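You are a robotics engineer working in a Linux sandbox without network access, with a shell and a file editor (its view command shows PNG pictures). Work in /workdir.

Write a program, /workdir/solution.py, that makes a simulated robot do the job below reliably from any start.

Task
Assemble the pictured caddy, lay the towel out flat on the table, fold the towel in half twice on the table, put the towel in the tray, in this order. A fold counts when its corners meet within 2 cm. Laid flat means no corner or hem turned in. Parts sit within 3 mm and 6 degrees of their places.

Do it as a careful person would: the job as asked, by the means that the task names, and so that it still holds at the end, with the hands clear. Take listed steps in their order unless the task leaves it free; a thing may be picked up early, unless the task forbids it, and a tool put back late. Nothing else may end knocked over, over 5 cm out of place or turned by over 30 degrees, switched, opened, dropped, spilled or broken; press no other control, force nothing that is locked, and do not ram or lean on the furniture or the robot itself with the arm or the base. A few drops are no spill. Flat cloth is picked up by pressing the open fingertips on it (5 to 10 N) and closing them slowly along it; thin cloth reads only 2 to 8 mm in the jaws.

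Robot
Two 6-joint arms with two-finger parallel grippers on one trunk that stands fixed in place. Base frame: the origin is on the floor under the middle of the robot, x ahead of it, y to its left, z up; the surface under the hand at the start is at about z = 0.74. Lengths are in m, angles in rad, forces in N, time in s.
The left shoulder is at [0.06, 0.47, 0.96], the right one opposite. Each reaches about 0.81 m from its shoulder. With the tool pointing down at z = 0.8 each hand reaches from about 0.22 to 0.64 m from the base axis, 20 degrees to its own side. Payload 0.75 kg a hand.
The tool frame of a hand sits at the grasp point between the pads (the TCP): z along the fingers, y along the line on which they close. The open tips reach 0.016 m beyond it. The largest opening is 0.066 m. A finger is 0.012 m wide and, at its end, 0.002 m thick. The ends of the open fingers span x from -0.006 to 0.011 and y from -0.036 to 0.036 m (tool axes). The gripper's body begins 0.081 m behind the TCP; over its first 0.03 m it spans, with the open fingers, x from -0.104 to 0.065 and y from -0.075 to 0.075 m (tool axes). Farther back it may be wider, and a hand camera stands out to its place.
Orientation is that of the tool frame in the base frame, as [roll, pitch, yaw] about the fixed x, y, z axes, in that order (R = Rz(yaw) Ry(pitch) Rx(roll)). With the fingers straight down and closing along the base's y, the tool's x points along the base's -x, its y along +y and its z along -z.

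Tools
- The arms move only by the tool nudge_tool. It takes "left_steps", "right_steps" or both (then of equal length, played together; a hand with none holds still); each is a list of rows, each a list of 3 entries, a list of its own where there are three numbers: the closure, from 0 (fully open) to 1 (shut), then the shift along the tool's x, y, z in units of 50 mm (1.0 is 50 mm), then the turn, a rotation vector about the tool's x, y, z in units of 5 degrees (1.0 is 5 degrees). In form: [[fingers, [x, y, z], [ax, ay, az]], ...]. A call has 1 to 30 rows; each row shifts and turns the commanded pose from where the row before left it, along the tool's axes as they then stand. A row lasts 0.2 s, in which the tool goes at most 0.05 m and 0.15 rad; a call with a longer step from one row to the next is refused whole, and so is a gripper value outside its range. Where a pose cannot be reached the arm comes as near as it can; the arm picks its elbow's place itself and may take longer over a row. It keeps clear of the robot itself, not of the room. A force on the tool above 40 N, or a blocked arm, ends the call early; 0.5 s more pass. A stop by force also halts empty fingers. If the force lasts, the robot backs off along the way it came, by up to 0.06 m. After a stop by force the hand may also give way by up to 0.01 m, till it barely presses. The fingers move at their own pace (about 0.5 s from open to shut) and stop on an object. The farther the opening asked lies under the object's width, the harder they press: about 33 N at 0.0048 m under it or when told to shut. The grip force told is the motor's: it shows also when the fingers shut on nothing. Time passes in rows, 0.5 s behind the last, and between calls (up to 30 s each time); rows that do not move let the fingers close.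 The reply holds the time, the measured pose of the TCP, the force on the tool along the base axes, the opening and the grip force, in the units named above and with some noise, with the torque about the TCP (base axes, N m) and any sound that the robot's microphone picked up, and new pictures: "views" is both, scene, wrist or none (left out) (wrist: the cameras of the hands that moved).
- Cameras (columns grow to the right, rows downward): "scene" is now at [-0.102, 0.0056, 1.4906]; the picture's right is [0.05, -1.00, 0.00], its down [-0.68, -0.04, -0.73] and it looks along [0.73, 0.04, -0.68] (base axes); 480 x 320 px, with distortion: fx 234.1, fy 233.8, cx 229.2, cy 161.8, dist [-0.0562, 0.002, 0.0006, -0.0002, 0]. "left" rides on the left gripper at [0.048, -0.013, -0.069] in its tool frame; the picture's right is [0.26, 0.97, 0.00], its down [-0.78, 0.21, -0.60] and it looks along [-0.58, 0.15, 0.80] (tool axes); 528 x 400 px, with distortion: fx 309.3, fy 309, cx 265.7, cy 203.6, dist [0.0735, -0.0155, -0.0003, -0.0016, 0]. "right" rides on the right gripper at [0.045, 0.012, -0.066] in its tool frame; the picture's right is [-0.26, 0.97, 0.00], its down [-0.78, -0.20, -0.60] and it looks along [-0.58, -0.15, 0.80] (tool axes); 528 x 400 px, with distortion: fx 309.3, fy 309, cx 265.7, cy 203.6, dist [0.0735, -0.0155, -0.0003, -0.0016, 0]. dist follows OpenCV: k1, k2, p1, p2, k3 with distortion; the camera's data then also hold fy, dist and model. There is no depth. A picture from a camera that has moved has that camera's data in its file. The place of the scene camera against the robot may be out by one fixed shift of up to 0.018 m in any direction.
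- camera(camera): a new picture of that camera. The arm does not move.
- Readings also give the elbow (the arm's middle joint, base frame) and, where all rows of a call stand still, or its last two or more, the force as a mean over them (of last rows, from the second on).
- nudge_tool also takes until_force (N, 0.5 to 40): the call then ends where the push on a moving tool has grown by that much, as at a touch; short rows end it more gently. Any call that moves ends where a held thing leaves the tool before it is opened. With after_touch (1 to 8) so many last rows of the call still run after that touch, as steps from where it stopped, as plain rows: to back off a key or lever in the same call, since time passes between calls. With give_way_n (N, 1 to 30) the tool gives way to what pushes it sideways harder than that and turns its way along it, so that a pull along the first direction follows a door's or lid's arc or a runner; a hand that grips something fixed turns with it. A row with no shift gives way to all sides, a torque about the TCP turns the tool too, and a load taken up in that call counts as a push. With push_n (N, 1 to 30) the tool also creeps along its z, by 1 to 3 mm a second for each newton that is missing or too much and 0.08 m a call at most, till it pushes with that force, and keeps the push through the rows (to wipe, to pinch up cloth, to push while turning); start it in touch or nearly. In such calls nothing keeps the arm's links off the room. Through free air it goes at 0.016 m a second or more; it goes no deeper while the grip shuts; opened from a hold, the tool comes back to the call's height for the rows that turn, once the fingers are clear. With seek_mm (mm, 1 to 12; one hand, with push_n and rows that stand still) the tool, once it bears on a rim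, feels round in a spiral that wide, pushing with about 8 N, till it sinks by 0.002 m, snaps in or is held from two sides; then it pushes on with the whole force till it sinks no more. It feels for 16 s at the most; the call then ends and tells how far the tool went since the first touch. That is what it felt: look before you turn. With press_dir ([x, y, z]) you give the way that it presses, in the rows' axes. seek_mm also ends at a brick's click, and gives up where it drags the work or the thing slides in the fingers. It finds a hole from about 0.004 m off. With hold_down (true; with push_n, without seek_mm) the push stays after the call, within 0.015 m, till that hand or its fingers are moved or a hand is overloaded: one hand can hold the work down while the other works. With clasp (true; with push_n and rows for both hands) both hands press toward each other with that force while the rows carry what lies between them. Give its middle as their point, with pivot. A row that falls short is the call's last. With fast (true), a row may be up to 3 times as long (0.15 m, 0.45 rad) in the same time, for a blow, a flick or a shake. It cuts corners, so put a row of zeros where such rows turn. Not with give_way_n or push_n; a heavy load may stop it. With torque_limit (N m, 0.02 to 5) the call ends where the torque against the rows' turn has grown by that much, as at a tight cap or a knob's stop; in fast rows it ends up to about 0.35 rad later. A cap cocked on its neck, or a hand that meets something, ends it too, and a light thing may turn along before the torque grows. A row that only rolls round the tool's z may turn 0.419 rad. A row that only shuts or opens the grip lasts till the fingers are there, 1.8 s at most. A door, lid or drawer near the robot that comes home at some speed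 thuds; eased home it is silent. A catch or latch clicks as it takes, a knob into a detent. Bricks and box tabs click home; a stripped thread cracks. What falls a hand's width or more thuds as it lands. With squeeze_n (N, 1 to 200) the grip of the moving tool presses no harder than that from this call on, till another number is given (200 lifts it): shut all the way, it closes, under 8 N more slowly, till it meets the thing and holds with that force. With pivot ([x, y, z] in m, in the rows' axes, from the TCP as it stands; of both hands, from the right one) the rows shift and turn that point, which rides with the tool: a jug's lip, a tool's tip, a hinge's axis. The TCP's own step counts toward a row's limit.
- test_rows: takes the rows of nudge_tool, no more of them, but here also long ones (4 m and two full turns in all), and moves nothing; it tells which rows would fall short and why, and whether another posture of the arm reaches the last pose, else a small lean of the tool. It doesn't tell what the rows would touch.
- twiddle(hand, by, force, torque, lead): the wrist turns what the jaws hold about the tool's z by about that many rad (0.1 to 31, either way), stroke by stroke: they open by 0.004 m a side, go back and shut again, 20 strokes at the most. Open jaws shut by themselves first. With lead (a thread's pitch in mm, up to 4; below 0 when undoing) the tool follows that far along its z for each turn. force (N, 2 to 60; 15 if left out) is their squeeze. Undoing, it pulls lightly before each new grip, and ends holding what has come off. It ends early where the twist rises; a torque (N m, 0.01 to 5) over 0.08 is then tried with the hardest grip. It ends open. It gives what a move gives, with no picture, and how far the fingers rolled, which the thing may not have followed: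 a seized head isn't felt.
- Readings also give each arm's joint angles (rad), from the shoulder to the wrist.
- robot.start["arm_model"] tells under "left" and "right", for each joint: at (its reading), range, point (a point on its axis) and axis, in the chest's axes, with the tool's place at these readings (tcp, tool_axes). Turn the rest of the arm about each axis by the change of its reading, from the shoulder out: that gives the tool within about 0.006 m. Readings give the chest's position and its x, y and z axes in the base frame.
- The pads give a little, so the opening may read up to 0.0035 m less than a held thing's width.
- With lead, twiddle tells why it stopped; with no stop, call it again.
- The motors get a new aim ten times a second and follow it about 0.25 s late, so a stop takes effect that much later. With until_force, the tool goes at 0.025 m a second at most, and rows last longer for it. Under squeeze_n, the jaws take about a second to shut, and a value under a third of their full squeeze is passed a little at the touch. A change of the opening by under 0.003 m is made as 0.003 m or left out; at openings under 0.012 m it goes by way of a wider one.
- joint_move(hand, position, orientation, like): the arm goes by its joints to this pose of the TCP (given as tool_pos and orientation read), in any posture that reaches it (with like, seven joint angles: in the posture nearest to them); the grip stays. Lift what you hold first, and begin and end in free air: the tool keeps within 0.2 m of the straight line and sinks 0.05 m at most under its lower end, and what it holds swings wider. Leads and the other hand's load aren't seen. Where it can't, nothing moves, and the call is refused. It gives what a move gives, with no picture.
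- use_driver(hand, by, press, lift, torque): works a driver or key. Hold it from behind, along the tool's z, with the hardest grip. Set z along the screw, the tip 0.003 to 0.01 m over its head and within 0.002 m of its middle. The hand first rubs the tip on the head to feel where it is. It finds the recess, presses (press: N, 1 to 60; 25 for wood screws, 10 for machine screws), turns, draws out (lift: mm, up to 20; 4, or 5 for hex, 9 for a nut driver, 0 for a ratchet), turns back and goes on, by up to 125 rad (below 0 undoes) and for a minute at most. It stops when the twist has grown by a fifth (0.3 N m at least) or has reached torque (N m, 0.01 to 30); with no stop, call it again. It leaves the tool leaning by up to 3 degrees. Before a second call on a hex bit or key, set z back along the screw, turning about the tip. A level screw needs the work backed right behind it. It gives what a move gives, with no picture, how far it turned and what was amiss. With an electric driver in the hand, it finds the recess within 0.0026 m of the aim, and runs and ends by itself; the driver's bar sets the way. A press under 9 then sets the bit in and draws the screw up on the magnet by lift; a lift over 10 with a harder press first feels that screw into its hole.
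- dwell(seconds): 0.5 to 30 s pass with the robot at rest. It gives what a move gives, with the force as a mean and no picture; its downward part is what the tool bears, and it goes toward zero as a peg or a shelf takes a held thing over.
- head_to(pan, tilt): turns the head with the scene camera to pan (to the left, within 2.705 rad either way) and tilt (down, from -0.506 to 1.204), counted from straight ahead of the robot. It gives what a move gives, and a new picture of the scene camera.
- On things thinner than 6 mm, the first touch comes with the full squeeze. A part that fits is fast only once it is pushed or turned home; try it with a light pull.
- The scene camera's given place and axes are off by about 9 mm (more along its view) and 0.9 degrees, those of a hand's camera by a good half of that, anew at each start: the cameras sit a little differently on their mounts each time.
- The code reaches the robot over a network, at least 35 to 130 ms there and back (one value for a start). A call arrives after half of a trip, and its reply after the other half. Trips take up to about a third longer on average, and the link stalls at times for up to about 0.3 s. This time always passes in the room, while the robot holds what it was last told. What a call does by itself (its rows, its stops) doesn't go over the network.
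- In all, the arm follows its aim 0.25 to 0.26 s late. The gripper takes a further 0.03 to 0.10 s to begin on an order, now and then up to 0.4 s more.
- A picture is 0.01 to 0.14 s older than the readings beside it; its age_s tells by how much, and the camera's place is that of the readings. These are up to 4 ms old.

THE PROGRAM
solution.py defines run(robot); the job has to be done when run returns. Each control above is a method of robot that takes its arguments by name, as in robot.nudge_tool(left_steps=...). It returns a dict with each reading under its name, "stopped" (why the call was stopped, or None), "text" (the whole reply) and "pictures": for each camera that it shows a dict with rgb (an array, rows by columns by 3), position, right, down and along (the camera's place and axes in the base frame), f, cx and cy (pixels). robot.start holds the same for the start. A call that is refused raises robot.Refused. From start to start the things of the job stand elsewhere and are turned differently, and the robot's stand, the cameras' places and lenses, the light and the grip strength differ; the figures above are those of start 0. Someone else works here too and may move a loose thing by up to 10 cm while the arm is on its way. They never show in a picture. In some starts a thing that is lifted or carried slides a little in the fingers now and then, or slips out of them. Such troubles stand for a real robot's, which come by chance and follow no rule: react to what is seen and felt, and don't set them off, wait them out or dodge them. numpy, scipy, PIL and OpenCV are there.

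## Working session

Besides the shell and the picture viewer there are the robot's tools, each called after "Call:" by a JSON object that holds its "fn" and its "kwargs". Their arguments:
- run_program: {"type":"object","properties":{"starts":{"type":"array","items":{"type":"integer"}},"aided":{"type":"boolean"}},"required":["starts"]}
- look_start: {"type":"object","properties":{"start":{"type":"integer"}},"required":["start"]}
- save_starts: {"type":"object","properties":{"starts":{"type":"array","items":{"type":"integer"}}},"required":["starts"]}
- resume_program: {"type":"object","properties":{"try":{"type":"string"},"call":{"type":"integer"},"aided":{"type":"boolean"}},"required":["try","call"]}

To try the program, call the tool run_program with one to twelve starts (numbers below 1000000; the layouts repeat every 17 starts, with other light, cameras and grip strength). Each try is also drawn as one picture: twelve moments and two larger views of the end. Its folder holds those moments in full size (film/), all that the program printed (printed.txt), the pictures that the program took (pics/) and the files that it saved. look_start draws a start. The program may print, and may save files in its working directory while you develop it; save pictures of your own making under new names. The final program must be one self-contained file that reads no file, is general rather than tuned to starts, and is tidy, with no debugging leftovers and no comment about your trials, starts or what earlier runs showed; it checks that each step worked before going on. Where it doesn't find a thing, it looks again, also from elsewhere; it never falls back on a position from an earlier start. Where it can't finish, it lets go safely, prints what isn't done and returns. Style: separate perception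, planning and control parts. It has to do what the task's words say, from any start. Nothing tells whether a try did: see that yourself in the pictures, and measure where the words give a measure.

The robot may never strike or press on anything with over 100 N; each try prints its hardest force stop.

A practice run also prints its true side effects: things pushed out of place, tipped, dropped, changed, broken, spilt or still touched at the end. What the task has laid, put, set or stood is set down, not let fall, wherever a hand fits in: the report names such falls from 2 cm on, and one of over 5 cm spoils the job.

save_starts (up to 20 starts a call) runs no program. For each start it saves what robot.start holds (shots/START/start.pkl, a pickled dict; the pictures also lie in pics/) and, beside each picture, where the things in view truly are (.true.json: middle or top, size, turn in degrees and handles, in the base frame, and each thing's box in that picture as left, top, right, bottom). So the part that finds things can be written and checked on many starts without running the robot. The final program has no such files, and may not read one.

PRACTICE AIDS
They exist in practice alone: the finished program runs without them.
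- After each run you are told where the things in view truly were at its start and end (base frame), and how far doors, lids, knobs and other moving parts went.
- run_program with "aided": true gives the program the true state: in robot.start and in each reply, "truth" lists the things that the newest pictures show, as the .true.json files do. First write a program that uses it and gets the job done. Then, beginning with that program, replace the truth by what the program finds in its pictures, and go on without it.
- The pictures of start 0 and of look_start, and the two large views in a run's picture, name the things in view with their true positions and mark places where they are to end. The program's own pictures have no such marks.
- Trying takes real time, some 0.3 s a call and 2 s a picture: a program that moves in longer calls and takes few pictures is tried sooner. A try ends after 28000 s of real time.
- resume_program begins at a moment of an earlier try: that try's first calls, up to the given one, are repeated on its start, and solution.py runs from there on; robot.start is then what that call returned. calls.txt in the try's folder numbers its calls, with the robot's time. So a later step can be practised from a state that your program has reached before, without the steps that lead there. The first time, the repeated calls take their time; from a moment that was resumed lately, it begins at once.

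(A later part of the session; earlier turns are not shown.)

```bash
cd /workdir; sed -n 250,292p src/54_towel*; cat src/30_planning* src/32_lane*; cat dev/ex.py dev/cw.py
```

```text
            miss = np.clip([0.07, 0.06] - self.lane.local(tail.place), -0.04, 0.06)
            run, across = run + miss[0], across + miss[1]
        raise Failure("the towel's tail did not come within reach")

    def take_diagonal(self, tip, outline):
        """Takes one corner with the left hand and the opposite one with the right. The lowest
        point of a hanging towel is always a corner."""
        for _ in range(3):
            self.take_tip(self.left, tip, outline)
            if self.take_tail():
                return
            self.lay_down(self.left)
            outline = self.survey()
            tip = outline.tip_toward(self.lane.yaw + np.pi)
        raise Failure("no corner of the towel was caught")

    def lay_diagonal(self, middle):
        """Lays the towel down doubled along its diagonal, so that its other two corners lie out as
        peaks. Returns the outline."""
        span, height = 0.47, 0.09
        far = min(0.28, self.farthest(middle - span / 2, height) - 0.03)
        self.carry_both(self.along([(0.12, 0.3), (0.0, 0.31), (0.1, 0.25), (far - 0.07, 0.17), (far, height)], middle, span))
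        outline = self.outline()
        lack = 0.035 - self.lane.local(outline.tip_toward(self.lane.yaw + np.pi).place)[0]
        if lack > 0.01:
            self.carry_both(self.along([(far, height + 1.3 * lack), (far, height)], middle, span))
            outline = self.outline()
        return outline

    def upper_peak(self, outline):
        """Of the peaks of the doubled towel, the one that no cloth lies on."""
        hands = self.lane.local((self.left.tips + self.right.tips) / 2)
        sharp = outline.tips(0.07, 2.2)
        blunt = [tip for tip in outline.tips(0.14, 2.3) if all(length(tip.place - other.place) > 0.07 for other in sharp)]
        peaks = [tip for tip in sharp + blunt if np.cos(tip.inward - self.lane.yaw) > 0.4
                 and self.lane.local(tip.place)[0] < hands[0] - 0.07 and abs(self.lane.local(tip.place)[1] - hands[1]) < 0.21]
        peaks = sorted(sorted(peaks, key=lambda tip: tip.place[0])[:2], key=lambda tip: -tip.place[1])
        if not peaks:
            raise Failure("the towel did not open along its diagonal")
        return peaks[0 if len(peaks) == 1 or uppermost_peak(outline, *peaks) else 1]

    def take_long_hem(self):
        """From the diagonal to a long hem: the hand that is nearer to the upper peak lets go and takes that."""
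# ======================================================================================
# Planning: postures from which to look and to grasp
# ======================================================================================

def feasible(plan, *arguments):
    """Whether a planning function finds what it is asked for."""
    with contextlib.suppress(Failure):
        return plan(*arguments) is not None
    return False


def resting_posture(side):
    """Folded back over the arm's own stand, out of the scene camera's view of the work."""
    return np.array([0.45 if side == "left" else -0.6, -0.75, 1.85, 0.0, 1.75, 0.0])


def gaze(eye_in_tool, eye, target, roll):
    """A tool pose whose camera stands at `eye` and shows the target in the part of its picture
    that the fingers leave free. With roll 0 the fingers close across the base's x axis."""
    sight = unit(eye_in_tool[:3, :3] @ [0.0, -0.33, 1.0])
    start = pointing_down(roll)
    wanted = unit(np.asarray(target) - eye)
    axis = np.cross(start @ sight, wanted)
    rotation = turn(unit(axis) * np.arctan2(length(axis), start @ sight @ wanted)) @ start
    return pose(rotation, eye - rotation @ eye_in_tool[:3, 3])


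def clear_of_stand(joints):
    """Whether the fingers and the gripper keep their distance from the plate and the post under the shoulder."""
    x, y, z = apply(forward(joints), [[0, 0, -0.01], [-0.02, 0, -0.125]]).T
    plate = np.hypot(np.maximum(x - 0.067, 0), np.maximum(z + 0.177, 0))
    post = np.hypot(np.maximum(np.hypot(x, y) - 0.04, 0), np.maximum(z + 0.08, 0))
    return (np.minimum(plate, post) > [0.122, 0.157]).all()


def comfortable(joints):
    """Whether a posture exists and keeps the wrist away from its singular and end positions."""
    return (joints is not None and joints[4] > 0.3 and abs(joints[3]) < 1.5 and abs(joints[5]) < 2.7
            and (joints[2] < 1.7 or clear_of_stand(joints)))


def survey_postures(model, eye_in_tool, targets, low, high, count):
    """Postures, as different as can be, that look at the targets from within a box."""
    random = np.random.default_rng(0)
    found = []
    for attempt in range(1500):
        which = attempt % len(targets)
        eye = random.uniform(low, high)
        sight = targets[which] - eye
        tool = gaze(eye_in_tool, eye, targets[which], random.uniform(-2.4, 2.4))
        joints = model.solve(tool)
        steep = -sight[2] > 0.6 * length(sight)
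        if comfortable(joints) and abs(joints[5]) < 1.7 and steep and tool[2, 2] < -0.5:
            found.append((which, joints))
    chosen = []
    for turn_number in range(count):
        options = [q for which, q in found if which == turn_number % len(targets)] or [q for _, q in found]
        if not options:
            raise Failure("no posture from which to look")
        weights = np.array([1.5, 1.5, 1.5, 1.0, 1.0, 0.6])
        chosen.append(max(options, key=lambda q: min((length((q - c) * weights) for c in chosen), default=0)))
    return chosen


def shortest_tour(start, postures):
    """The postures in an order that always goes on to the nearest."""
    postures, tour = list(postures), [start]
    while postures:
        tour.append(postures.pop(int(np.argmin([length(q - tour[-1]) for q in postures]))))
    return tour[1:]


FINGER_ENDS = np.array([[-0.003, 0, FINGER_TIP], [0.009, 0, FINGER_TIP]])
HOUSING = np.array(list(itertools.product(np.linspace(-0.104, 0.065, 5), np.linspace(-0.075, 0.075, 5), (-0.081, -0.111))))


def fingertips(tool):
    """The place between the fingertips, at the height of their lowest end."""
    ends = apply(tool, FINGER_ENDS)
    return point(ends.mean(0), ends[:, 2].min())


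def clears(model, tool):
    """Whether the gripper's body stays above what stands on the table."""
    corners = apply(tool, HOUSING)
    return (corners[:, 2] > model.floor(corners)).all()


def stretch(joints):
    return length(links(joints)[1][1])


def upright_yaw(tool):
    """The yaw that the tool has once its fingers are swung straight down."""
    axis = np.cross(tool[:3, 2], -UP)
    return bearing(-turn(unit(axis) * np.arctan2(length(axis), -tool[2, 2])) @ tool[:3, 0])


SCOOP = 3.4  # how many times as steep a sweeping hand gets as it shuts


def pinch_pose(model, options, z=TABLE, tilt=0.0, sweep=0.0, like=None, least_lean=-0.75):
    """The easiest pose with the fingertips on the level z, for one of the options (cost, place,
    heading from the outer to the inner finger). `tilt` lowers the outer finger, `sweep` is
    the way that the hand goes as it shuts; the yaw stays within a quarter turn of `like`."""
    found = []
    for cost, place, axis in options:
        for yaw, lean in itertools.product((axis + np.pi / 2, axis - np.pi / 2), np.arange(least_lean, 0.96, 0.05)):
            if like is not None and abs(wrap(yaw - like)) > np.pi / 2:
                continue
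            level, tipping = pointing_down(yaw, lean, yaw), -tilt * heading(axis + np.pi / 2)
            tool = standing(point(place, z), turn(tipping) @ level)
            shut = standing(point(place, z) + sweep * heading(axis), turn((SCOOP if sweep else 1) * tipping) @ level)
            joints = model.solve(tool)
            if comfortable(joints) and clears(model, tool) and clears(model, shut) and all(
                    comfortable(model.solve(each)) for each in (shifted(tool, 0.04 * UP), shut, shifted(shut, -sweep * heading(axis)))):
                found.append((cost + abs(lean) + 0.15 * abs(joints[5]) + 12 * max(0, stretch(joints) - 0.57), tool))
    if not found:
        raise Failure("a place on the towel is out of reach")
    return min(found, key=lambda entry: entry[0])[1]


def standing(place, rotation):
    """The tool pose that has the fingertips at a place."""
    return pose(rotation, place - fingertips(pose(rotation)))


def backed_off(model, tool, distance):
    """A posture from which the hand's camera sees the place of the fingertips of a pose."""
    for back in (distance, 0.75 * distance, 0.5 * distance):
        joints = model.solve(tool @ pose(position=(back / 3, 0, -back)))
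        if comfortable(joints):
            return joints
    return model.solve(shifted(tool, 0.04 * UP))


def swerves(axis, widest):
    """Headings round a wanted one, each with a cost that grows with its distance from it."""
    return [(2 * abs(swerve), axis + swerve) for swerve in widest * np.linspace(-1, 1, 9)]


def reaching(model, place, rotation, near=None, relaxed=0.585):
    """A posture with the fingertips at a place, for which the tool leans outward from the given
    rotation no more than it takes to keep the wrist within `relaxed` of the shoulder. Near the
    table the hand also turns its slim side down."""
    outward, posture = bearing(place - model.shoulder[:3, 3]), None
    spare = np.clip(wrap(outward - upright_yaw(pose(rotation))), -0.6, 0.6)
    for lean in np.arange(0, 1.9, 0.02):
        tools = (standing(place, turn(lean * heading(outward - np.pi / 2)) @ rot_z(share * spare) @ rotation)
                 for share in np.linspace(0, 1, 7))
        tool = next((tool for tool in tools if clears(model, tool)), None)
        joints = None if tool is None else model.solve(tool, near)
        if joints is not None and joints[4] > 0.2:
            posture = joints
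            if stretch(joints) < relaxed:
                break
    return posture
# ======================================================================================
# Planning: where on the table the towel is worked on
# ======================================================================================

class Lane:
    """The free table left of the tray. Its frame lies on the table's near edge and on the lane's
    right border; places in it are given as (ahead, across, height)."""

    def __init__(self, near_edge, left_edge, tray):
        corner = crossing((near_edge.place[:2], near_edge.pose()[:2, 1]), (left_edge.place[:2], left_edge.pose()[:2, 1]))
        table = pose(rot_z(near_edge.yaw - np.pi), point(corner, TABLE))
        free = -apply(inverse(table) @ tray.pose(), TRAY.solids[0])[:, 1].max()
        self.width = min(free - 0.03, max(0.505, corner[1] - 0.02))
        self.frame = table @ pose(position=(0, -self.width, 0))
        self.yaw = bearing(self.frame[:3, 0])
        self.chart = Chart((corner[0] - 0.04, corner[1] - 0.95), (corner[0] + 0.7, corner[1] + 0.04), 0.002)

    def at(self, ahead, across, height=0.0):
        return apply(self.frame, [ahead, across, height])

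    def local(self, place):
        return apply(inverse(self.frame), point(place, TABLE))[:2]


def wheeling(start, end, steps=4):
    """Pairs of places that lead from one pair to another as if both hands held a rod."""
    start, end = np.array(start), np.array(end)
    arm, angle = (start[0] - start[1]) / 2, wrap(bearing(end[0] - end[1]) - bearing(start[0] - start[1]))
    between = [(1 - share) * start.mean(0) + share * end.mean(0) + np.outer([1, -1], rot_z(share * angle) @ arm)
               for share in np.arange(1, steps) / steps]
    return between + [end]
def tc(w): w.rig.look(); return apply(w.toMine,w.rig.robot.truth['towel']['own_corners'])
def slide(rig,moves,z,press=0,speed=.04):
    ms=[]; P={}
    for a,(p,q,ax) in moves.items():
        P[a]=T=pinch_pose(a.model,[(cost,p,way) for cost,way in swerves(ax,1.2)],TABLE+z)
        ms.append(a.plan().goto(shifted(T,.04*UP),opening=0.0).line(T,.05).wait(1,press=press).wait(1))
    rig.play(*ms)
    note('   down',[(mm(a.tips-[0,0,TABLE]),float(a.read('mean force')[2])) for a in moves])
    rig.play(*[a.plan().line(shifted(P[a],point(q-p,0)),speed) for a,(p,q,ax) in moves.items()])
    note('   end',[(mm(a.tips-[0,0,TABLE]),float(a.read('ft_force')[2])) for a in moves])
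    rig.play(*[a.plan().wait(1,press=0).shift(.06*UP,opening=.03) for a in moves])
def peek(a,target,off,roll=None):
    for r in ([roll] if roll is not None else [0,.5,-.5,1,-1,1.5,-1.5,2,-2]):
        T=gaze(a.camera.pose(),target+off,target,r)
        if comfortable(a.model.solve(T)): return a.rig.play(a.plan().goto(T,opening=a.opening and OPENING),look=True)[0]
    note('no peek')
TN={'soap grid':'soap grid','cup':'brush cup','soap':'olive soap','brush':'pot brush'}
def cmpb(name,frame,shape,b):
    t=W.rig.robot.truth.get(name)
    if not t: return '%s c%.2f'%(name.split()[-1][:4],b.clarity)
    mid=shape.middle*[1,1,0]+[0,0,.01] if shape is GRID else shape.middle
    y=np.degrees(wrap(bearing(frame[:3,0])-np.radians(t['yaw']),np.pi))
    return '%s c%.2f %s t%.0f/%d'%(name.split()[-1][:4],b.clarity,mm(apply(frame,mid)-apply(W.toMine,t['centre'])),np.degrees(np.arccos(min(1,frame[2,2]))),t['tilt'])+(' y%.1f'%y if shape in (CADDY,GRID,SOAP) else '')
def seat_truth(part):
    T=W.rig.robot.truth; c,t=T.get('sink caddy'),T.get(TN[part.name])
    if not c or not t: return ''
    d=rot_z(-np.radians(c['yaw']))@(np.array(t['centre'])-c['centre'])-part.seat[:3,3]*[1,1,0]
    return 'TRUE %s foot %d tilt %d'%(np.round(d[:2]*1000,1).tolist(),round(t['foot_top_z'][0]*1000-740),t['tilt'])+('' if part.is_round else ' yaw %d'%round(wrap(t['yaw']-c['yaw'],180)))
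after(Assembly,'survey',lambda r,s,*a:note('survey #',W.rig.robot.n,cmpb('sink caddy',s.caddy.pose(),CADDY,s.caddy),*[cmpb(TN[p.name],b.pose(),p.shape,b) for p,b in s.bodies.items()]))
after(Assembly,'track',lambda b,s,p,v,sp:note(' track #',W.rig.robot.n,cmpb(TN[p.name],b.pose(),p.shape,b)))
after(Assembly,'pick_up',lambda r,s,p,h,f:(setattr(s,'H',h),note(' picked #',W.rig.robot.n,'w',s.arm.width,'pitch %.1f'%np.arctan2(h.frame[0,2],-h.frame[2,2]))))
def _load(r,s,p,v):
    d=s.load.pose()@inverse(s.H.frame); g=s.H.height*UP
    note(' load #',W.rig.robot.n,cmpb(TN[p.name],s.arm.tool@s.load.pose(),p.shape,s.load),'inhand',mm(apply(s.load.pose(),g)-apply(s.H.frame,g)),np.degrees(turn_vector(d[:3,:3])).round().astype(int).tolist())
after(Assembly,'check_load',_load)
def _sits(r,p,f):
    note('SITS #',W.rig.robot.n,'t',round(W.rig.reading['t']),p.name,np.round((apply(f,p.shape.middle)-apply(p.seat,p.shape.middle))*1000,1).tolist(),'a%.1f'%np.degrees(r[1]),seat_truth(p))
after(Part,'misplacement',_sits)
after(Assembly,'examine',lambda r,s,p:note(' examine #',W.rig.robot.n,cmpb(TN[p.name],s.bodies[p].pose(),p.shape,s.bodies[p])))
def _ref(b,views,g,*a):
    if b.shape is CADDY and len(views)<2: note('  cad',len(views),cmpb('sink caddy',b.pose(),CADDY,b),b.shown)
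after(globals(),'refine',_ref)
after(Assembly,'insert',lambda r,s,p,g:note(' in #',W.rig.robot.n,np.round(1000*(s.arm.tool@s.load.pose()-s.caddy.pose()@p.seat)[:3,3],1).tolist(),'F',s.arm.read('ft_force').tolist()))
```

```bash
cd /workdir; cat src/40_control* src/50_task*
```

```text
# ======================================================================================
# Control: moving the soft arms exactly, gripping, taking pictures
# ======================================================================================

ROW_TIME = 0.2
FRICTION = np.array([3.3, 17.0, 9.0, 3.5, 4.3, 4.5]) * 1e-3    # how far each joint trails its command
COMPLIANCE = np.array([2.1, 2.4, 1.1, 3.5, 3.5, 3.5]) * 1e-3   # rad that a joint gives per N m


def sag(joints, force):
    """How far the joints give under the arm's weight and a force on the tool."""
    axes, pivots = joint_axes(joints)
    (_, _, tool), (elbow, wrist, tcp) = links(joints)
    loads = [(elbow / 2, -11.0 * UP, 2), ((elbow + wrist) / 2, -12.4 * UP, 3),
             (wrist + 0.08 * tool[:, 2], -11.0 * UP, 6), (tcp, force, 6)]
    torques = np.zeros(6)
    for place, load, carried_by in loads:
        torques[:carried_by] += (np.cross(place - pivots, load) * axes).sum(1)[:carried_by]
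    return COMPLIANCE * torques


class Motion:
    """A planned run of one arm: for each row the joint angles, opening and force of pressing."""

    def __init__(self, arm):
        self.arm = arm
        self.steps = [(arm.joints, arm.opening, arm.press)]

    @property
    def tool(self):
        return self.arm.model.tool(self.steps[-1][0])

    def add(self, path, opening=None, press=None):
        _, old_opening, old_press = self.steps[-1]
        opening = old_opening if opening is None else opening
        press = old_press if press is None else press
        for share, joints in zip(np.linspace(0, 1, len(path) + 1)[1:], path):
            self.steps.append((joints, old_opening + share * (opening - old_opening),
                               old_press + share * (press - old_press)))
        return self

    def rows_to(self, target, speed):
        distance, angle = separation(self.tool, target)
        return max(1, int(np.ceil(max(distance / speed, angle / 0.6) / ROW_TIME)))

    def line(self, target, speed=0.15, rows=None, **changes):
        """Goes on to a pose along a straight line."""
        start, path = self.tool, [self.steps[-1][0]]
        rows = rows or self.rows_to(target, speed)
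        for share in np.linspace(0, 1, rows + 1)[1:]:
            joints = self.arm.model.solve(blend(start, target, share), path[-1])
            if joints is None:
                raise Failure(f"the {self.arm.side} arm cannot reach {target[:3, 3].round(2)}")
            path.append(joints)
        return self.add(path[1:], **changes)

    def shift(self, shift, speed=0.15, **options):
        return self.line(shifted(self.tool, shift), speed, **options)

    def swing(self, joints, speed=0.2, **changes):
        """Goes on to a posture by turning all joints evenly."""
        start = self.steps[-1][0]
        tools = [forward(q) for q in np.linspace(start, joints, 9)]
        distance, angle = np.sum([separation(a, b) for a, b in zip(tools, tools[1:])], 0)
        rows = int(np.ceil(max(distance / speed, angle / 0.6, np.abs(joints - start).max() / 0.9, 0.01) / ROW_TIME))
        return self.add(np.linspace(start, joints, rows + 1)[1:], **changes)

    def reach(self, place, rotation, near=None, **options):
        joints = reaching(self.arm.model, place, rotation, near, **options)
        if joints is None:
            raise Failure(f"the {self.arm.side} arm cannot reach {place.round(2)}")
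        return joints

    def turn_to(self, place, rotation):
        """The angle through which the tool turns on its way to a place."""
        return separation(self.tool, self.arm.model.tool(self.reach(place, rotation)))[1]

    def carry(self, place, rows, rotation):
        """Takes the fingertips straight to a place and the tool as near to a rotation as it gets there."""
        start, end, path = self.tool, self.arm.model.tool(self.reach(place, rotation)), [self.steps[-1][0]]
        for share in np.linspace(0, 1, rows + 1)[1:]:
            between = fingertips(start) + share * (place - fingertips(start))
            path.append(self.reach(between, blend(start, end, share)[:3, :3], path[-1], relaxed=FULL_STRETCH))
        return self.add(path[1:])

    def goto(self, tool, speed=0.25, **changes):
        """Swings to the posture for a pose."""
        joints = self.arm.model.solve(tool)
        if joints is None:
            raise Failure(f"the {self.arm.side} arm cannot reach {tool[:3, 3].round(2)}")
        return self.swing(joints, speed, **changes)

    def wait(self, rows, **changes):
        return self.add([self.steps[-1][0]] * rows, **changes)

    def commands(self):
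        """Poses to command, which lead the planned ones by the joints' friction and sag."""
        commands = []
        for (before, _, _), (joints, opening, press) in zip(self.steps, self.steps[1:]):
            loaded = sag(joints, press * UP)
            effort = joints - before + np.clip(sag(joints, 0 * UP) - loaded, -5e-4, 5e-4)
            lead = FRICTION * np.clip(effort / 5e-4, -1, 1)
            commands.append((self.arm.model.shoulder @ forward(joints + lead - loaded), opening))
        return commands


class Arm:
    """One arm with its gripper and camera."""

    def __init__(self, rig, side):
        self.rig, self.side = rig, side
        self.model = ArmModel(side)
        self.camera = Camera(rig.reading["pictures"][side], self.model, self.joints, self.width)
        self.opening, self.press = OPENING, 0.0
        self.command = None

    def read(self, name):
        return np.array(self.rig.reading[f"{self.side}_{name}"], float)

    @property
    def joints(self):
        stated = pose(Rotation.from_euler("xyz", self.read("orientation")).as_matrix(), self.read("tool_pos"))
        angles = self.read("joint angles")[[0, 1, 3, 4, 5, 6]]
        if self.side == "left":
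            angles *= [-1, 1, 1, -1, 1, -1]
        exact = backward(inverse(self.model.shoulder) @ stated, angles, 0.605)
        return angles if exact is None or np.abs(exact - angles).max() > 0.05 else exact

    @property
    def tool(self):
        return self.model.tool(self.joints)

    @property
    def width(self):
        return float(self.read("grip_width"))

    @property
    def tips(self):
        return fingertips(self.tool)

    @property
    def holds(self):
        return self.opening == 0 and self.width > 0.001

    def plan(self):
        return Motion(self)

    def take_over(self):
        """Makes the commanded pose known by commanding the pose at which the arm stands."""
        joints = self.joints
        self.command = self.model.shoulder @ forward(joints - sag(joints, 0 * UP))
        angles = Rotation.from_matrix(self.command[:3, :3]).as_euler("xyz")
        self.rig.call("joint_move", hand=self.side, position=self.command[:3, 3].tolist(),
                      orientation=angles.tolist(), like=self.read("joint angles").tolist())

    def row(self, command, opening):
        step = inverse(self.command) @ command
        rotation = turn_vector(step[:3, :3])
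        self.command = self.command @ pose(turn(rotation), step[:3, 3])
        return [float(np.clip(1 - opening / OPENING, 0, 1)), (step[:3, 3] / 0.05).tolist(),
                (rotation / np.radians(5)).tolist()]

    def settle(self, target, tolerance=0.0007):
        """Corrects what is left of the way to a pose."""
        for _ in range(3):
            distance, angle = separation(self.tool, target)
            if distance < tolerance and angle < 15 * tolerance:
                return
            self.rig.play(self.plan().line(target, 0.05))

    def land(self, target, tolerance=0.0006, axes=(1, 1, 0)):
        """Comes straight down to a pose again and again, each time allowing for the last miss along
        some axes, till it is met."""
        aim = target
        for _ in range(4):
            error = (self.tool - target)[:3, 3] * axes
            if length(error) < tolerance:
                return
            aim = shifted(aim, -np.clip(error, -0.004, 0.004))
            self.rig.play(self.plan().shift(0.005 * UP, rows=2).line(shifted(aim, 0.005 * UP), rows=2).line(aim, rows=3))

    def view(self, picture):
        return View(self.camera, picture, self.joints, self.width)

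    def look(self):
        return self.view(self.rig.call("camera", camera=self.side)["pictures"][self.side])


class Rig:
    """The robot: both arms and the scene camera."""

    def __init__(self, robot):
        self.robot = robot
        self.reading = dict(robot.start)
        self.camera = Camera(self.reading["pictures"]["scene"])
        self.left, self.right = Arm(self, "left"), Arm(self, "right")

    def call(self, tool, **arguments):
        try:
            reply = getattr(self.robot, tool)(**arguments)
        except self.robot.Refused as refusal:
            raise Failure(f"{tool} was refused: {refusal}") from refusal
        self.reading.update(reply)
        return reply

    def look(self):
        return View(self.camera, self.call("camera", camera="scene")["pictures"]["scene"])

    def aim_head(self):
        self.camera = Camera(self.call("head_to", pan=0.0, tilt=0.85)["pictures"]["scene"])

    def grip(self, arms, opening, rows, **options):
        """Opens or shuts the fingers evenly over some rows, while the arms keep still."""
        steps = {}
        for arm in arms:
            openings = np.linspace(max(arm.opening, arm.width), opening, rows + 1)[1:].clip(0, OPENING)
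            steps[f"{arm.side}_steps"] = [[1 - float(each) / OPENING, [0, 0, 0], [0, 0, 0]] for each in openings]
            arm.opening = opening
        if self.call("nudge_tool", **steps, **options)["stopped"]:
            self.call("nudge_tool", **{side: own[-1:] for side, own in steps.items()}, **options)
            for arm in arms:
                arm.command, arm.press = None, 0.0

    def play(self, *motions, look=False, **options):
        """Runs the motions of one or both arms together; with `look`, returns their views."""
        count = max(len(motion.steps) for motion in motions)
        tracks = []
        for motion in motions:
            if motion.arm.command is None:
                motion.arm.take_over()
            commands = motion.wait(count + 1 - len(motion.steps)).commands()
            tracks.append(commands[:-1] + commands[-2:-1] * 2 + commands[-1:])
        rows = {motion.arm: [] for motion in motions}
        for aims in zip(*tracks):
            starts = [arm.command for arm in rows]
            gaps = np.array([separation(start, aim) for start, (aim, _) in zip(starts, aims)])
            parts = max(1, int(np.ceil((gaps / [0.049, 0.147]).max() / (3 if options.get("fast") else 1))))
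            for part in range(1, parts + 1):
                for arm, start, (aim, opening) in zip(rows, starts, aims):
                    rows[arm].append(arm.row(blend(start, aim, part / parts), opening))
        for motion in motions:
            _, motion.arm.opening, motion.arm.press = motion.steps[-1]
        total = len(rows[motions[0].arm])
        for first in range(0, total, 30):
            steps = {f"{arm.side}_steps": own[first:first + 30] for arm, own in rows.items()}
            if look and first + 30 >= total:
                options["views"] = "wrist"
            reply = self.call("nudge_tool", **steps, **options)
            if reply["stopped"] or "out of reach" in reply["text"]:
                for arm in rows:
                    arm.command, arm.press = None, 0.0
                raise Stopped(f"a move ended early: {reply['stopped'] or 'it fell short'}")
        return [arm.view(reply["pictures"][arm.side]) for arm in rows] if look else None
# ======================================================================================
# The task: getting to know the robot and the table
# ======================================================================================

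def own_places(body, places):
    """Places on the table as seen from a body that stands on it."""
    return (places[..., :2] - body.place[:2]) @ rot_z(body.yaw)[:2, :2]


class Workplace:
    """What is known about the table, and the means to learn it."""

    def __init__(self, rig):
        self.rig = rig
        self.tray = self.near_edge = self.left_edge = self.leaflet = None
        rig.left.model.floor = rig.right.model.floor = self.floor

    def rest(self, *arms, **changes):
        away = [arm for arm in arms if np.abs(arm.joints - resting_posture(arm.side)).max() > 0.1]
        if away:
            self.rig.play(*[arm.plan().swing(resting_posture(arm.side), 0.3, **changes) for arm in away])

    def covers(self, places):
        """Whether these places lie within the table's edges."""
        near, left = (own_places(edge, places)[..., 0] for edge in (self.near_edge, self.left_edge))
        return (near < -0.004) & (left < -0.007)

    def bare(self, places, margin=0.004):
        """Whether these places lie on the table, and by a margin beside the tray."""
        return self.covers(places) & ~self.in_tray(places, -margin)

    def in_tray(self, places, margin=0.0):
        return (np.abs(own_places(self.tray, places)) < TRAY_SIZE[:2] / 2 - margin).all(-1)

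    def floor(self, places):
        """The heights that are safely above the table and the tray."""
        return TABLE + np.where(self.in_tray(places, -0.035), TRAY_SIZE[2] + 0.004, 0.012)

    def follow_tray(self, view):
        """Finds the tray anew if a view shows that it has been moved."""
        with contextlib.suppress(Failure):
            tray = spot_tray([view])
            fit([view], [tray], [8, 5, 3, 2])
            if tray.support > 0.6 and (length(tray.place - self.tray.place) > 0.02 or abs(wrap(tray.yaw - self.tray.yaw)) > 0.08):
                self.tray = tray

    def survey(self, arm, targets, low, high, count):
        postures = survey_postures(arm.model, arm.camera.pose(), targets, low, high, count)
        views = [self.rig.play(arm.plan().swing(q), look=True)[0] for q in shortest_tour(arm.joints, postures)]
        self.rest(arm)
        return views

    def calibrate(self):
        """Learns the errors of both arms and all cameras, and where the fixed things stand."""
        self.rig.aim_head()
        for count in (9, 11, 13):
            with contextlib.suppress(Failure):
                return self.try_calibration(count)
        raise Failure("the tray and the table's edges were not found")

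    def try_calibration(self, count):
        """Fits the fingers, the tray and the table's edges to so many views of each hand."""
        rig, fingers = self.rig, []
        models = rig.left.model, rig.right.model
        unknowns = [unknown for model in models for unknown in model.unknowns]
        for unknown in unknowns + [rig.camera.mount]:
            unknown.value[:] = 0
        for arm in (rig.left, rig.right):
            view = arm.look()
            fingers += [Finger(view, 1), Finger(view, -1)]
            fit([view], fingers[-2:], [40, 30, 20, 12, 6, 4, 3], calibrate=[arm.model.mount])
        self.rest(rig.left, rig.right)
        overview = rig.look()
        self.tray = tray = spot_tray([overview])
        near, left = spot_table_edges([overview])
        middle, corner = tray.place, np.array([near.place[0] + 0.05, left.place[1] - 0.05, TABLE])
        views = self.survey(rig.left, [middle + [0, 0.03, 0], corner, middle + [-0.08, 0.08, 0]],
                            (0.22, middle[1] + 0.05, 0.99), (0.6, 0.45, 1.2), count)
        views += self.survey(rig.right, [middle, middle + [-0.08, -0.25, 0], middle + [-0.05, -0.12, 0]],
                             (0.25, middle[1] - 0.45, 0.99), (0.6, middle[1] + 0.05, 1.2), count)
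        fit(views, [tray], [48, 40, 28], calibrate=[u for model in models for u in (model.offsets, model.stand)])
        fit(views, [tray] + fingers, [18, 10, 6], calibrate=unknowns)
        fit(views, [near, left], [36, 24, 16])
        fit(views, [tray, near, left] + fingers, [14, 9, 6, 4, 3, 2, 2], calibrate=unknowns)
        landmarks = [body.fixed() for body in (tray, near, left)]
        scan([overview], landmarks, rig.camera.mount, 20)
        fit([overview], landmarks, [3, 2, 2], calibrate=[rig.camera.mount])
        self.landmarks = landmarks
        if min(body.support for body in (tray, near, left)) < 0.65 or min(body.support for body in landmarks) < 0.45:
            raise Failure("the views do not agree")
        self.near_edge, self.left_edge, self.leaflet = near, left, spot_leaflet(overview)
```

```bash
cd /workdir; cat dev/t94.py dev/t93.py dev/t80.py dev/t87.py dev/n.sh dev/r.sh; cat src/52_caddy*
```

```text
# cloth beyond the outer finger after a pinch
from d import *
import re
ims=[]
for run in sorted(d.split('/')[-1] for d in glob.glob('/workdir/runs/051_*')):
    rig,V,T=load(run); txt=open(f'/workdir/runs/{run}/notes.txt').read(); f=Folding(rig.w)
    for m in re.finditer(r'pinch # (\d+) (.) \[(32|40), -6\] at \[(-?\d+), (-?\d+)\].* w (\S+) c (.*)',txt):
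        n=int(m[1]); side={'l':'left','r':'right'}[m[2]]; v=[v for v in V[side] if v.call<=n][-1]; tool=v.tool(); tips=fingertips(tool)
        out=point(-unit(tool[:2,1])*np.sign(tool[0,1]),0); lat=point(unit(tool[:2,0]),0)
        P=np.array([[point(tips,TABLE+.004)+o*out+l*lat for o in np.arange(.004,.031,.002)] for l in np.arange(-.002,.03,.002)])
        ch=Chart(tips-.12,tips+.12,.002); cl=clothness(v,ch,rig.w.bare(ch.xy)); uv=v.project(P)
        S=(sample(np.float32(cl),uv)>.5)&lookup(v.clear,uv); prof=S.sum(0)
        print(run[9:],n,m[2],m[3],m[6],prof,m[7][:70])
        im=bgr(v); dots(im,uv[S],(255,0,0),1,1); dots(im,uv[~S],(0,255,0),1,.6); im=flip(im)[130:370,130:390].copy(); cv2.putText(im,f'{run[9:]}:{n}{m[2]} {m[3]} w{m[6]}',(2,11),0,.45,(255,255,0)); ims.append(im)
tile(ims,6)
# the right hand's close-up before each fold-2 pinch, with outline, true corners and the pinch place
from d import *
import re
ims=[]
for s in sys.argv[1].split(','):
    run='051_start'+s; rig,V,T=load(run); txt=open(f'/workdir/runs/{run}/notes.txt').read(); f=Folding(rig.w)
    for m in re.finditer(r'pinch # (\d+) r \[32, -6\] at \[(-?\d+), (-?\d+)\]',txt):
        n,x,y=map(int,m.groups()); p=np.array([x,y])/1000
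        v=[v for v in V['right'] if v.call<n-2][-1]; c=apply(rig.w.toMine,v.truth['towel']['own_corners'])
        o=f.close_up(v,p); im=drawtips(o,[v],1.6,c[:,:2],[]); u=(np.array(im.shape[1::-1])-1-o.chart.cells(p)*1.6).astype(int); cv2.circle(im,tuple(u),4,(0,0,0),1)
        cv2.putText(im,f'{s}:{v.call} eye {np.round((v.eye()-point(p,.74))*1000)}',(2,11),0,.45,(255,255,0)); ims.append(im)
        v=[v for v in V['right'] if v.call<=n][-1]; ims.append(flip(bgr(v))[:384,70:454])
tile(ims,4)
# t80.py RUNS pattern cols scale: the hand pictures named by 'closeup #' notes, with the true corners
from d import *
import re,glob
ims=[]; sc=float(sys.argv[4])
for run in [d.split('/')[-1] for r in sys.argv[1].split(',') for d in sorted(glob.glob(f'/workdir/runs/{r}' if '_' in r else f'/workdir/runs/{r}_*'))]:
    ns=[int(m[1]) for l in open(f'/workdir/runs/{run}/notes.txt') if (m:=re.search(r'closeup # (\d+)',l)) and re.search(sys.argv[2],l)]
    if not ns: continue
    rig,V,T=load(run)
    for n in ns:
        v=[v for v in V['left']+V['right'] if v.call<=n]; v=max(v,key=lambda v:v.call)
        c=apply(rig.w.toMine,v.truth['towel']['own_corners']); uv=v.project(c)
        k=[i for i in range(4) if 0<uv[i,0]<528 and 0<uv[i,1]<400]; k=sorted(k,key=lambda i:length(c[i]-v.eye()))[:1] or [0]
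        im,f=crop(v,c[k[0]],70,sc); im=flip(im)
        for i in range(4):
            u=im.shape[0]-1-f(uv[i]); cv2.circle(im,tuple(u.astype(int)),2,(255,0,0),-1); cv2.putText(im,f'{i}:{(c[i,2]-.74)*1000:.0f}',tuple((u+[4,-4]).astype(int)),0,.4,(255,0,0))
        cv2.putText(im,f'{run.split("start")[1]} #{n}',(2,11),0,.45,(0,0,0)); ims.append(im)
tile(ims,int(sys.argv[3]))
# t87.py run:call:side ...: hand pictures around the fingers, with the true corners
from d import *
ims=[]; R={}
for a in sys.argv[2:]:
    run,n,side=a.split(':'); run=run.replace('_','_start'); rig,V,T=R[run]=R.get(run) or load(run)
    v=max([v for v in V[{'l':'left','r':'right','s':'scene'}[side]] if v.call<=int(n)],key=lambda v:v.call)
    c=apply(rig.w.toMine,v.truth['towel']['own_corners']); uv=v.project(c); im=bgr(v)
    if side!='s': im=flip(im); uv=[527,399]-uv
    for i in range(4):
        if abs(uv[i]).max()<2000: cv2.circle(im,tuple(uv[i].astype(int)),2,(255,0,0),-1); cv2.putText(im,f'{i}:{(c[i,2]-.74)*1000:.0f}',tuple((uv[i]+[4,-4]).astype(int)),0,.4,(255,0,0))
    im=im[20:340,60:470].copy(); cv2.putText(im,f'{a} #{v.call}',(2,11),0,.45,(0,0,0)); ims.append(im)
tile(ims,int(sys.argv[1]))
#!/bin/bash
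# n.sh RUN [grep pattern]: compact notes
for d in /workdir/runs/$1*; do echo "== $(basename $d)"; grep -v -E '^(Traceback|  File|    |$)' $d/notes.txt | grep -E "${2:-.}" | sed -e 's/0\././g; s/, /,/g; s/corners//; s/  */ /g' | cut -c1-${3:-170}; done
#!/bin/bash
cd /workdir; f=$1; shift; python3 dev/$f.py "$@"
# ======================================================================================
# The task: the caddy
# ======================================================================================

TRACKED = (1e-5, 1e-5, 0.05, 0.004, 0.004, 0.0005)    # how far a thing may lie from where it was last seen
STANDING = (1e-5, 1e-5, 0.03, 0.003, 0.003, 1e-5)     # the same for one that stands on a known level
RELEASED = (0.06, 0.06, 0.04, 0.003, 0.003, 0.002)    # for a part that was let go
IN_HAND = (0.04, 0.08, 0.03, 0.003, 0.001, 0.002)     # and for a part between the fingers
CLEAR = 0.07  # the least clarity of a body that is truly there
MOVES = 26    # the most moves that are spent on the parts


class Assembly:
    """Puts the parts into the caddy with the right hand. The parts that sit are the caddy's cargo,
    the others have bodies of their own."""

    def __init__(self, place):
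        self.place, self.rig, self.arm = place, place.rig, place.rig.right
        self.caddy = self.fixtures = self.load = self.taken_at = None
        self.bodies, self.last_at, self.tries, self.misses = {}, {}, collections.Counter(), {}
        self.passed = set()

    def others(self, without=None):
        return [body for body in [*self.caddy.group(), *self.fixtures, *self.bodies.values()] if body is not without]

    def hints(self, part):
        """Poses at or under which a part that has been handled may be."""
        if part not in self.last_at:
            return []
        return [self.last_at[part]] + [self.caddy.pose() @ part.seat] * (part in self.tries)

    def survey(self, swerve=0.0):
        """Finds the caddy and all parts, from above."""
        self.place.rest(self.arm, opening=OPENING)
        overview, middle = self.rig.look(), np.array([0.52, self.place.tray.place[1] - 0.28])
        views = [overview]
        for x, side in ((0.35, 1), (0.49, 1), (0.63, 1), (0.63, -1), (0.49, -1), (0.35, -1)):
            target = np.array([x, middle[1] + 0.04 * side, TABLE])
            tool = gaze(self.arm.camera.pose(), target + [-0.1 - 0.3 * (x - 0.35), 0.08 * side, 0.29], target, swerve)
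            views += self.rig.play(self.arm.plan().goto(tool), look=True)
        self.fixtures = [self.place.tray, self.place.leaflet]
        finder = PartFinder(views, self.fixtures, self.place.bare, middle, 0.36)
        self.fixtures.append(finder.board())
        self.caddy = finder.caddy(self.caddy)
        self.bodies = {part: finder.part(part.shape, self.hints(part)) for part in (PARTS[1], PARTS[2], PARTS[0], PARTS[3])
                       if part.shape not in self.caddy.cargo}

    def go(self, tool, opening=None, look=False):
        """Takes the hand, with its load, low over the things on the table to a pose."""
        arm, joints = self.arm, self.arm.model.solve(tool)
        if joints is None:
            raise Failure("a place by the caddy is out of reach")
        up, over = Room(arm.model, self.others()).route(arm.joints, joints, self.bulk(opening))
        motion = arm.plan().line(arm.model.tool(up), 0.1).swing(over, opening=opening).line(tool, 0.1)
        return self.rig.play(motion, look=look)

    def bulk(self, opening=None):
        """Points all over the gripper and its load, in the tool frame."""
        points = gripper_points(max(self.arm.width, opening or 0))
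        return np.vstack([points, apply(self.load.pose(), filled(self.load.shape.points))]) if self.load else points

    def look_from(self, postures):
        return [self.go(self.arm.model.tool(joints), OPENING, look=True)[0] for joints in shortest_tour(self.arm.joints, postures)]

    def look_round(self, middle):
        """Close views of a place from three sides."""
        low, high = point(middle - [0.13, 0.12, 0], TABLE + 0.21), point(middle + [0.12, 0.12, 0], TABLE + 0.23)
        return self.look_from(survey_postures(self.arm.model, self.arm.camera.pose(), [middle], low, high, 3))

    def examine(self, part):
        """Finds a part anew, from close by."""
        body = self.bodies[part]
        views = self.look_round(body.middle)
        finder = PartFinder(views, self.others(body), self.place.bare, body.middle, 0.1)
        self.bodies[part] = finder.part(part.shape, [body.pose()])

    def track(self, part, views, spread):
        """Brings the pose of a part up to date."""
        body = self.bodies[part]
        body = self.bodies[part] = above_table(refine(views, body, self.others(body), 40, spread))
        if body.clarity < CLEAR:
            raise Failure(f"the {part.name} is not where it was expected")
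        return body

    def behind(self, tool):
        for back in (0.07, 0.055, 0.04):
            if comfortable(self.arm.model.solve(moved := tool @ pose(position=(back / 4, 0, -back)))):
                return moved
        return shifted(tool, 0.03 * UP)

    def pick_up(self, part, hold, frame):
        arm, before = self.arm, self.bodies[part].pose()
        views = self.go(self.behind(frame @ inverse(hold.frame)), hold.opening, look=True)
        change = self.track(part, views, TRACKED).pose() @ inverse(before)
        rotation, grip = change[:3, :3] @ frame[:3, :3], hold.height * UP
        if part.is_round and before[2, 2] > 0.9:
            rotation = frame[:3, :3]
        tool = pose(rotation, apply(change @ before, grip) - rotation @ grip) @ inverse(hold.frame)
        self.last_at[part] = change @ before
        self.rig.play(arm.plan().line(tool @ pose(position=(0, 0, -0.03)), 0.1).line(tool, 0.05))
        arm.land(tool, 0.0025, (1, 1, 0.6))
        if separation(arm.tool, tool)[0] > 0.007:
            raise Failure(f"the fingers do not get down to the {part.name}")
        self.rig.grip([arm], 0.0, 4)
        if abs(arm.width + 0.0015 - hold.width) > 0.005:
            raise Failure(f"the {part.name} was not caught")
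        self.load, self.taken_at = Body(part.shape, hold.frame, held=True), arm.tool
        del self.bodies[part]
        self.rig.play(arm.plan().shift(0.015 * UP, 0.06))

    def check_load(self, part, views):
        """Measures how the part lies in the fingers."""
        near, far = (refine(views, self.load, [], 60, widening * np.array(IN_HAND)) for widening in (1, 2.5))
        self.load = far if far.clarity > 1.15 * near.clarity else near
        if self.load.clarity < 1.5 * CLEAR:
            raise Failure(f"the {part.name} has slipped in the fingers")

    def tool_for(self, part, frame):
        """The tool pose, near the present one, that has the load at a twin of a pose."""
        spin = bearing((inverse(frame) @ self.arm.tool @ self.load.pose())[:3, 0])
        spin = spin if part.is_round else np.round(spin / np.pi) * np.pi
        return frame @ pose(rot_z(spin)) @ inverse(self.load.pose())

    def beside(self, goal):
        """A pose next to the one that has the load at a goal, from which the hand's camera sees
        the caddy past the load."""
        room, bulk = Room(self.arm.model, self.others()), self.bulk()
        for height, across in itertools.product(np.arange(0.04, 0.13, 0.015), (0.55, -0.6, 0.3, -0.3, 0.0)):
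            tool = shifted(goal, (TABLE + height - goal[2, 3]) * UP) @ inverse(self.load.pose())
            camera = tool @ self.arm.camera.pose()
            toward, sight = self.caddy.middle - camera[:3, 3], camera[:3, :3] @ [across, -0.42, 1.0]
            tool = shifted(tool, toward - sight * toward[2] / sight[2])
            if comfortable(self.arm.model.solve(tool)) and room.clearance(apply(tool, bulk)) > 0.01:
                return tool
        return shifted(goal, 0.07 * UP) @ inverse(self.load.pose())

    def insert(self, part, goal):
        """Sets the load into its seat."""
        arm, before = self.arm, self.caddy
        views = self.go(self.beside(goal), look=True)
        self.check_load(part, views)
        self.caddy = refine(views, before, [self.load, *self.bodies.values()], 25, STANDING)
        if self.caddy.clarity < 0.8 * CLEAR or length(self.caddy.middle - before.middle) > 0.006:
            raise Failure("the caddy is not where it was seen")
        goal = shifted(self.caddy.pose() @ inverse(before.pose()) @ goal, -self.misses.get(part, 0 * UP))
        above, *frames = part.way_in(goal, (goal - arm.model.shoulder)[:3, 3])
        self.check_load(part, self.go(self.tool_for(part, above), look=True))
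        arm.settle(self.tool_for(part, above), 0.0008)
        motion = arm.plan()
        for frame in frames:
            tool = self.tool_for(part, frame)
            motion.line(tool, rows=max(3, motion.rows_to(tool, 0.03))).wait(1)
        self.rig.play(motion)
        if part.is_tight:
            arm.settle(tool, 0.0015)
        else:
            arm.land(tool)
        if arm.tool[2, 3] - tool[2, 3] > 0.005:
            raise Failure(f"the {part.name} does not go into its seat")

    def set_down(self, tool):
        self.go(shifted(tool, 0.012 * UP))
        self.rig.play(self.arm.plan().line(tool, 0.03))

    def set_free(self, part, hold):
        """Opens the fingers, backs off and looks."""
        arm, tool = self.arm, self.arm.tool
        self.last_at[part] = tool @ self.load.pose()
        self.bodies[part], self.load = Body(part.shape, self.last_at[part]), None
        self.rig.grip([arm], hold.opening, 4)
        motion = arm.plan().line(tool @ pose(position=(0, 0, -0.03)), 0.06).line(self.behind(tool), 0.1)
        return self.rig.play(motion, look=True)

    def judge(self, part, views):
        """Measures how a part lies on the caddy, and counts it as cargo if it sits well. Where no rim
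        guides it, the next try allows for its offset."""
        frame = pose_on(views, self.caddy.loose(STANDING), self.track(part, views, RELEASED), RELEASED)
        offset, tilt, spin = part.misplacement(frame)
        seated = abs(offset[2]) < 0.004 and tilt < 0.07
        allowed = 0.0035 if part.is_tight else min(0.0027, 0.0015 + 0.0002 * self.tries[part])
        if seated and length(offset[:2]) < allowed + 0.0007 * (part in self.passed) and abs(spin) < 0.07:
            self.caddy.cargo[part.shape] = part.seat @ pose(rot_z(spin), offset * [1, 1, 0])
            self.passed.add(part)
            del self.bodies[part]
        elif seated and not part.is_tight:
            miss = np.clip(self.caddy.pose()[:3, :3] @ offset, -0.003, 0.003) * [1, 1, 0]
            self.misses[part] = self.misses.get(part, 0 * UP) + 0.6 * miss

    def inspect(self, part):
        """Looks at a part that has been let go in the caddy, and at those that it may have shifted."""
        views, loose = self.look_round(self.caddy.middle + 0.02 * UP), [each for each in self.passed if not each.is_tight]
        for _ in range(2):
            self.track(part, views, RELEASED)
            self.caddy = refine(views, self.caddy, self.bodies.values(), 25, STANDING)
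        self.judge(part, views)
        for other in loose:
            if other is not part and other.shape in self.caddy.cargo:
                self.bodies[other] = Body(other.shape, self.caddy.pose() @ self.caddy.cargo.pop(other.shape))
                self.judge(other, views)

    def choose(self, part):
        """A transfer that takes a part to its seat or else to a place from where it can be taken
        there, and whether it is the first. Only if it has to be, the fingers brush other things."""
        body, goal = self.bodies[part], self.caddy.pose() @ part.seat
        spots = [body.middle[:2] * [0, 1] + [x, y] for y in np.arange(0, -0.3, -0.04) for x in (0.5, 0.44)]
        for margin in (0.002, -0.004):
            room = Room(self.arm.model, self.others(body), margin)
            if transfer := room.transfer(part, body.pose(), goal):
                return *transfer, True
            if transfer := room.stopover(part, body.pose(), goal, spots):
                return *transfer, False
        raise Failure(f"the {part.name} is out of reach")

    def move(self, part):
        """Takes a part one stage toward its seat."""
        if self.bodies[part].pose()[2, 2] < 0.95 or self.bodies[part].clarity < 1.3 * CLEAR:
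            self.examine(part)
        if min(self.bodies[part].clarity, self.caddy.clarity) < CLEAR:
            raise Failure(f"the {part.name} or the caddy was not found")
        hold, start, end, direct = self.choose(part)
        self.pick_up(part, hold, start)
        if direct:
            self.tries[part] += 1
            self.insert(part, end)
            self.set_free(part, hold)
            self.inspect(part)
        else:
            self.check_load(part, self.go(shifted(end @ inverse(hold.frame), 0.02 * UP), look=True))
            self.set_down(self.tool_for(part, end))
            self.track(part, self.set_free(part, hold), Body.FREE)

    def put_back(self):
        """Sets whatever the hand holds down where it was taken, and raises the hand."""
        arm = self.arm
        if self.load:
            with contextlib.suppress(Failure):
                self.rig.call("dwell", seconds=0.5)
                if arm.width > 0.02:
                    self.set_down(self.taken_at)
            part = next(part for part in PARTS if part.shape is self.load.shape)
            self.last_at[part], self.load = arm.tool @ self.load.pose(), None
        self.rig.grip([arm], min(OPENING, max(arm.opening, arm.width + 0.015)), 4)
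        raised = Room(arm.model, []).raised(arm.joints, gripper_points(OPENING), TABLE + 0.12)
        self.rig.play(arm.plan().line(arm.model.tool(raised), 0.1))

    def missing(self):
        return [part for part in PARTS if not self.caddy or part.shape not in self.caddy.cargo]

    def assemble(self):
        """Puts in the parts in the leaflet's order. After any trouble it looks at everything anew."""
        lost, surveys = True, 0
        for _ in range(MOVES):
            try:
                if lost:
                    self.put_back()
                    self.survey(0.5 * (surveys > 0) * (-1)**surveys)
                    lost, surveys = False, surveys + 1
                self.move(self.missing()[0])
            except Failure as failure:
                lost = True
                report(failure)
            if not self.missing():
                break
        self.put_back()
        self.place.rest(self.arm, opening=OPENING)
        if self.missing():
            raise Failure(f"the {self.missing()[0].name} could not be put in its place")
```

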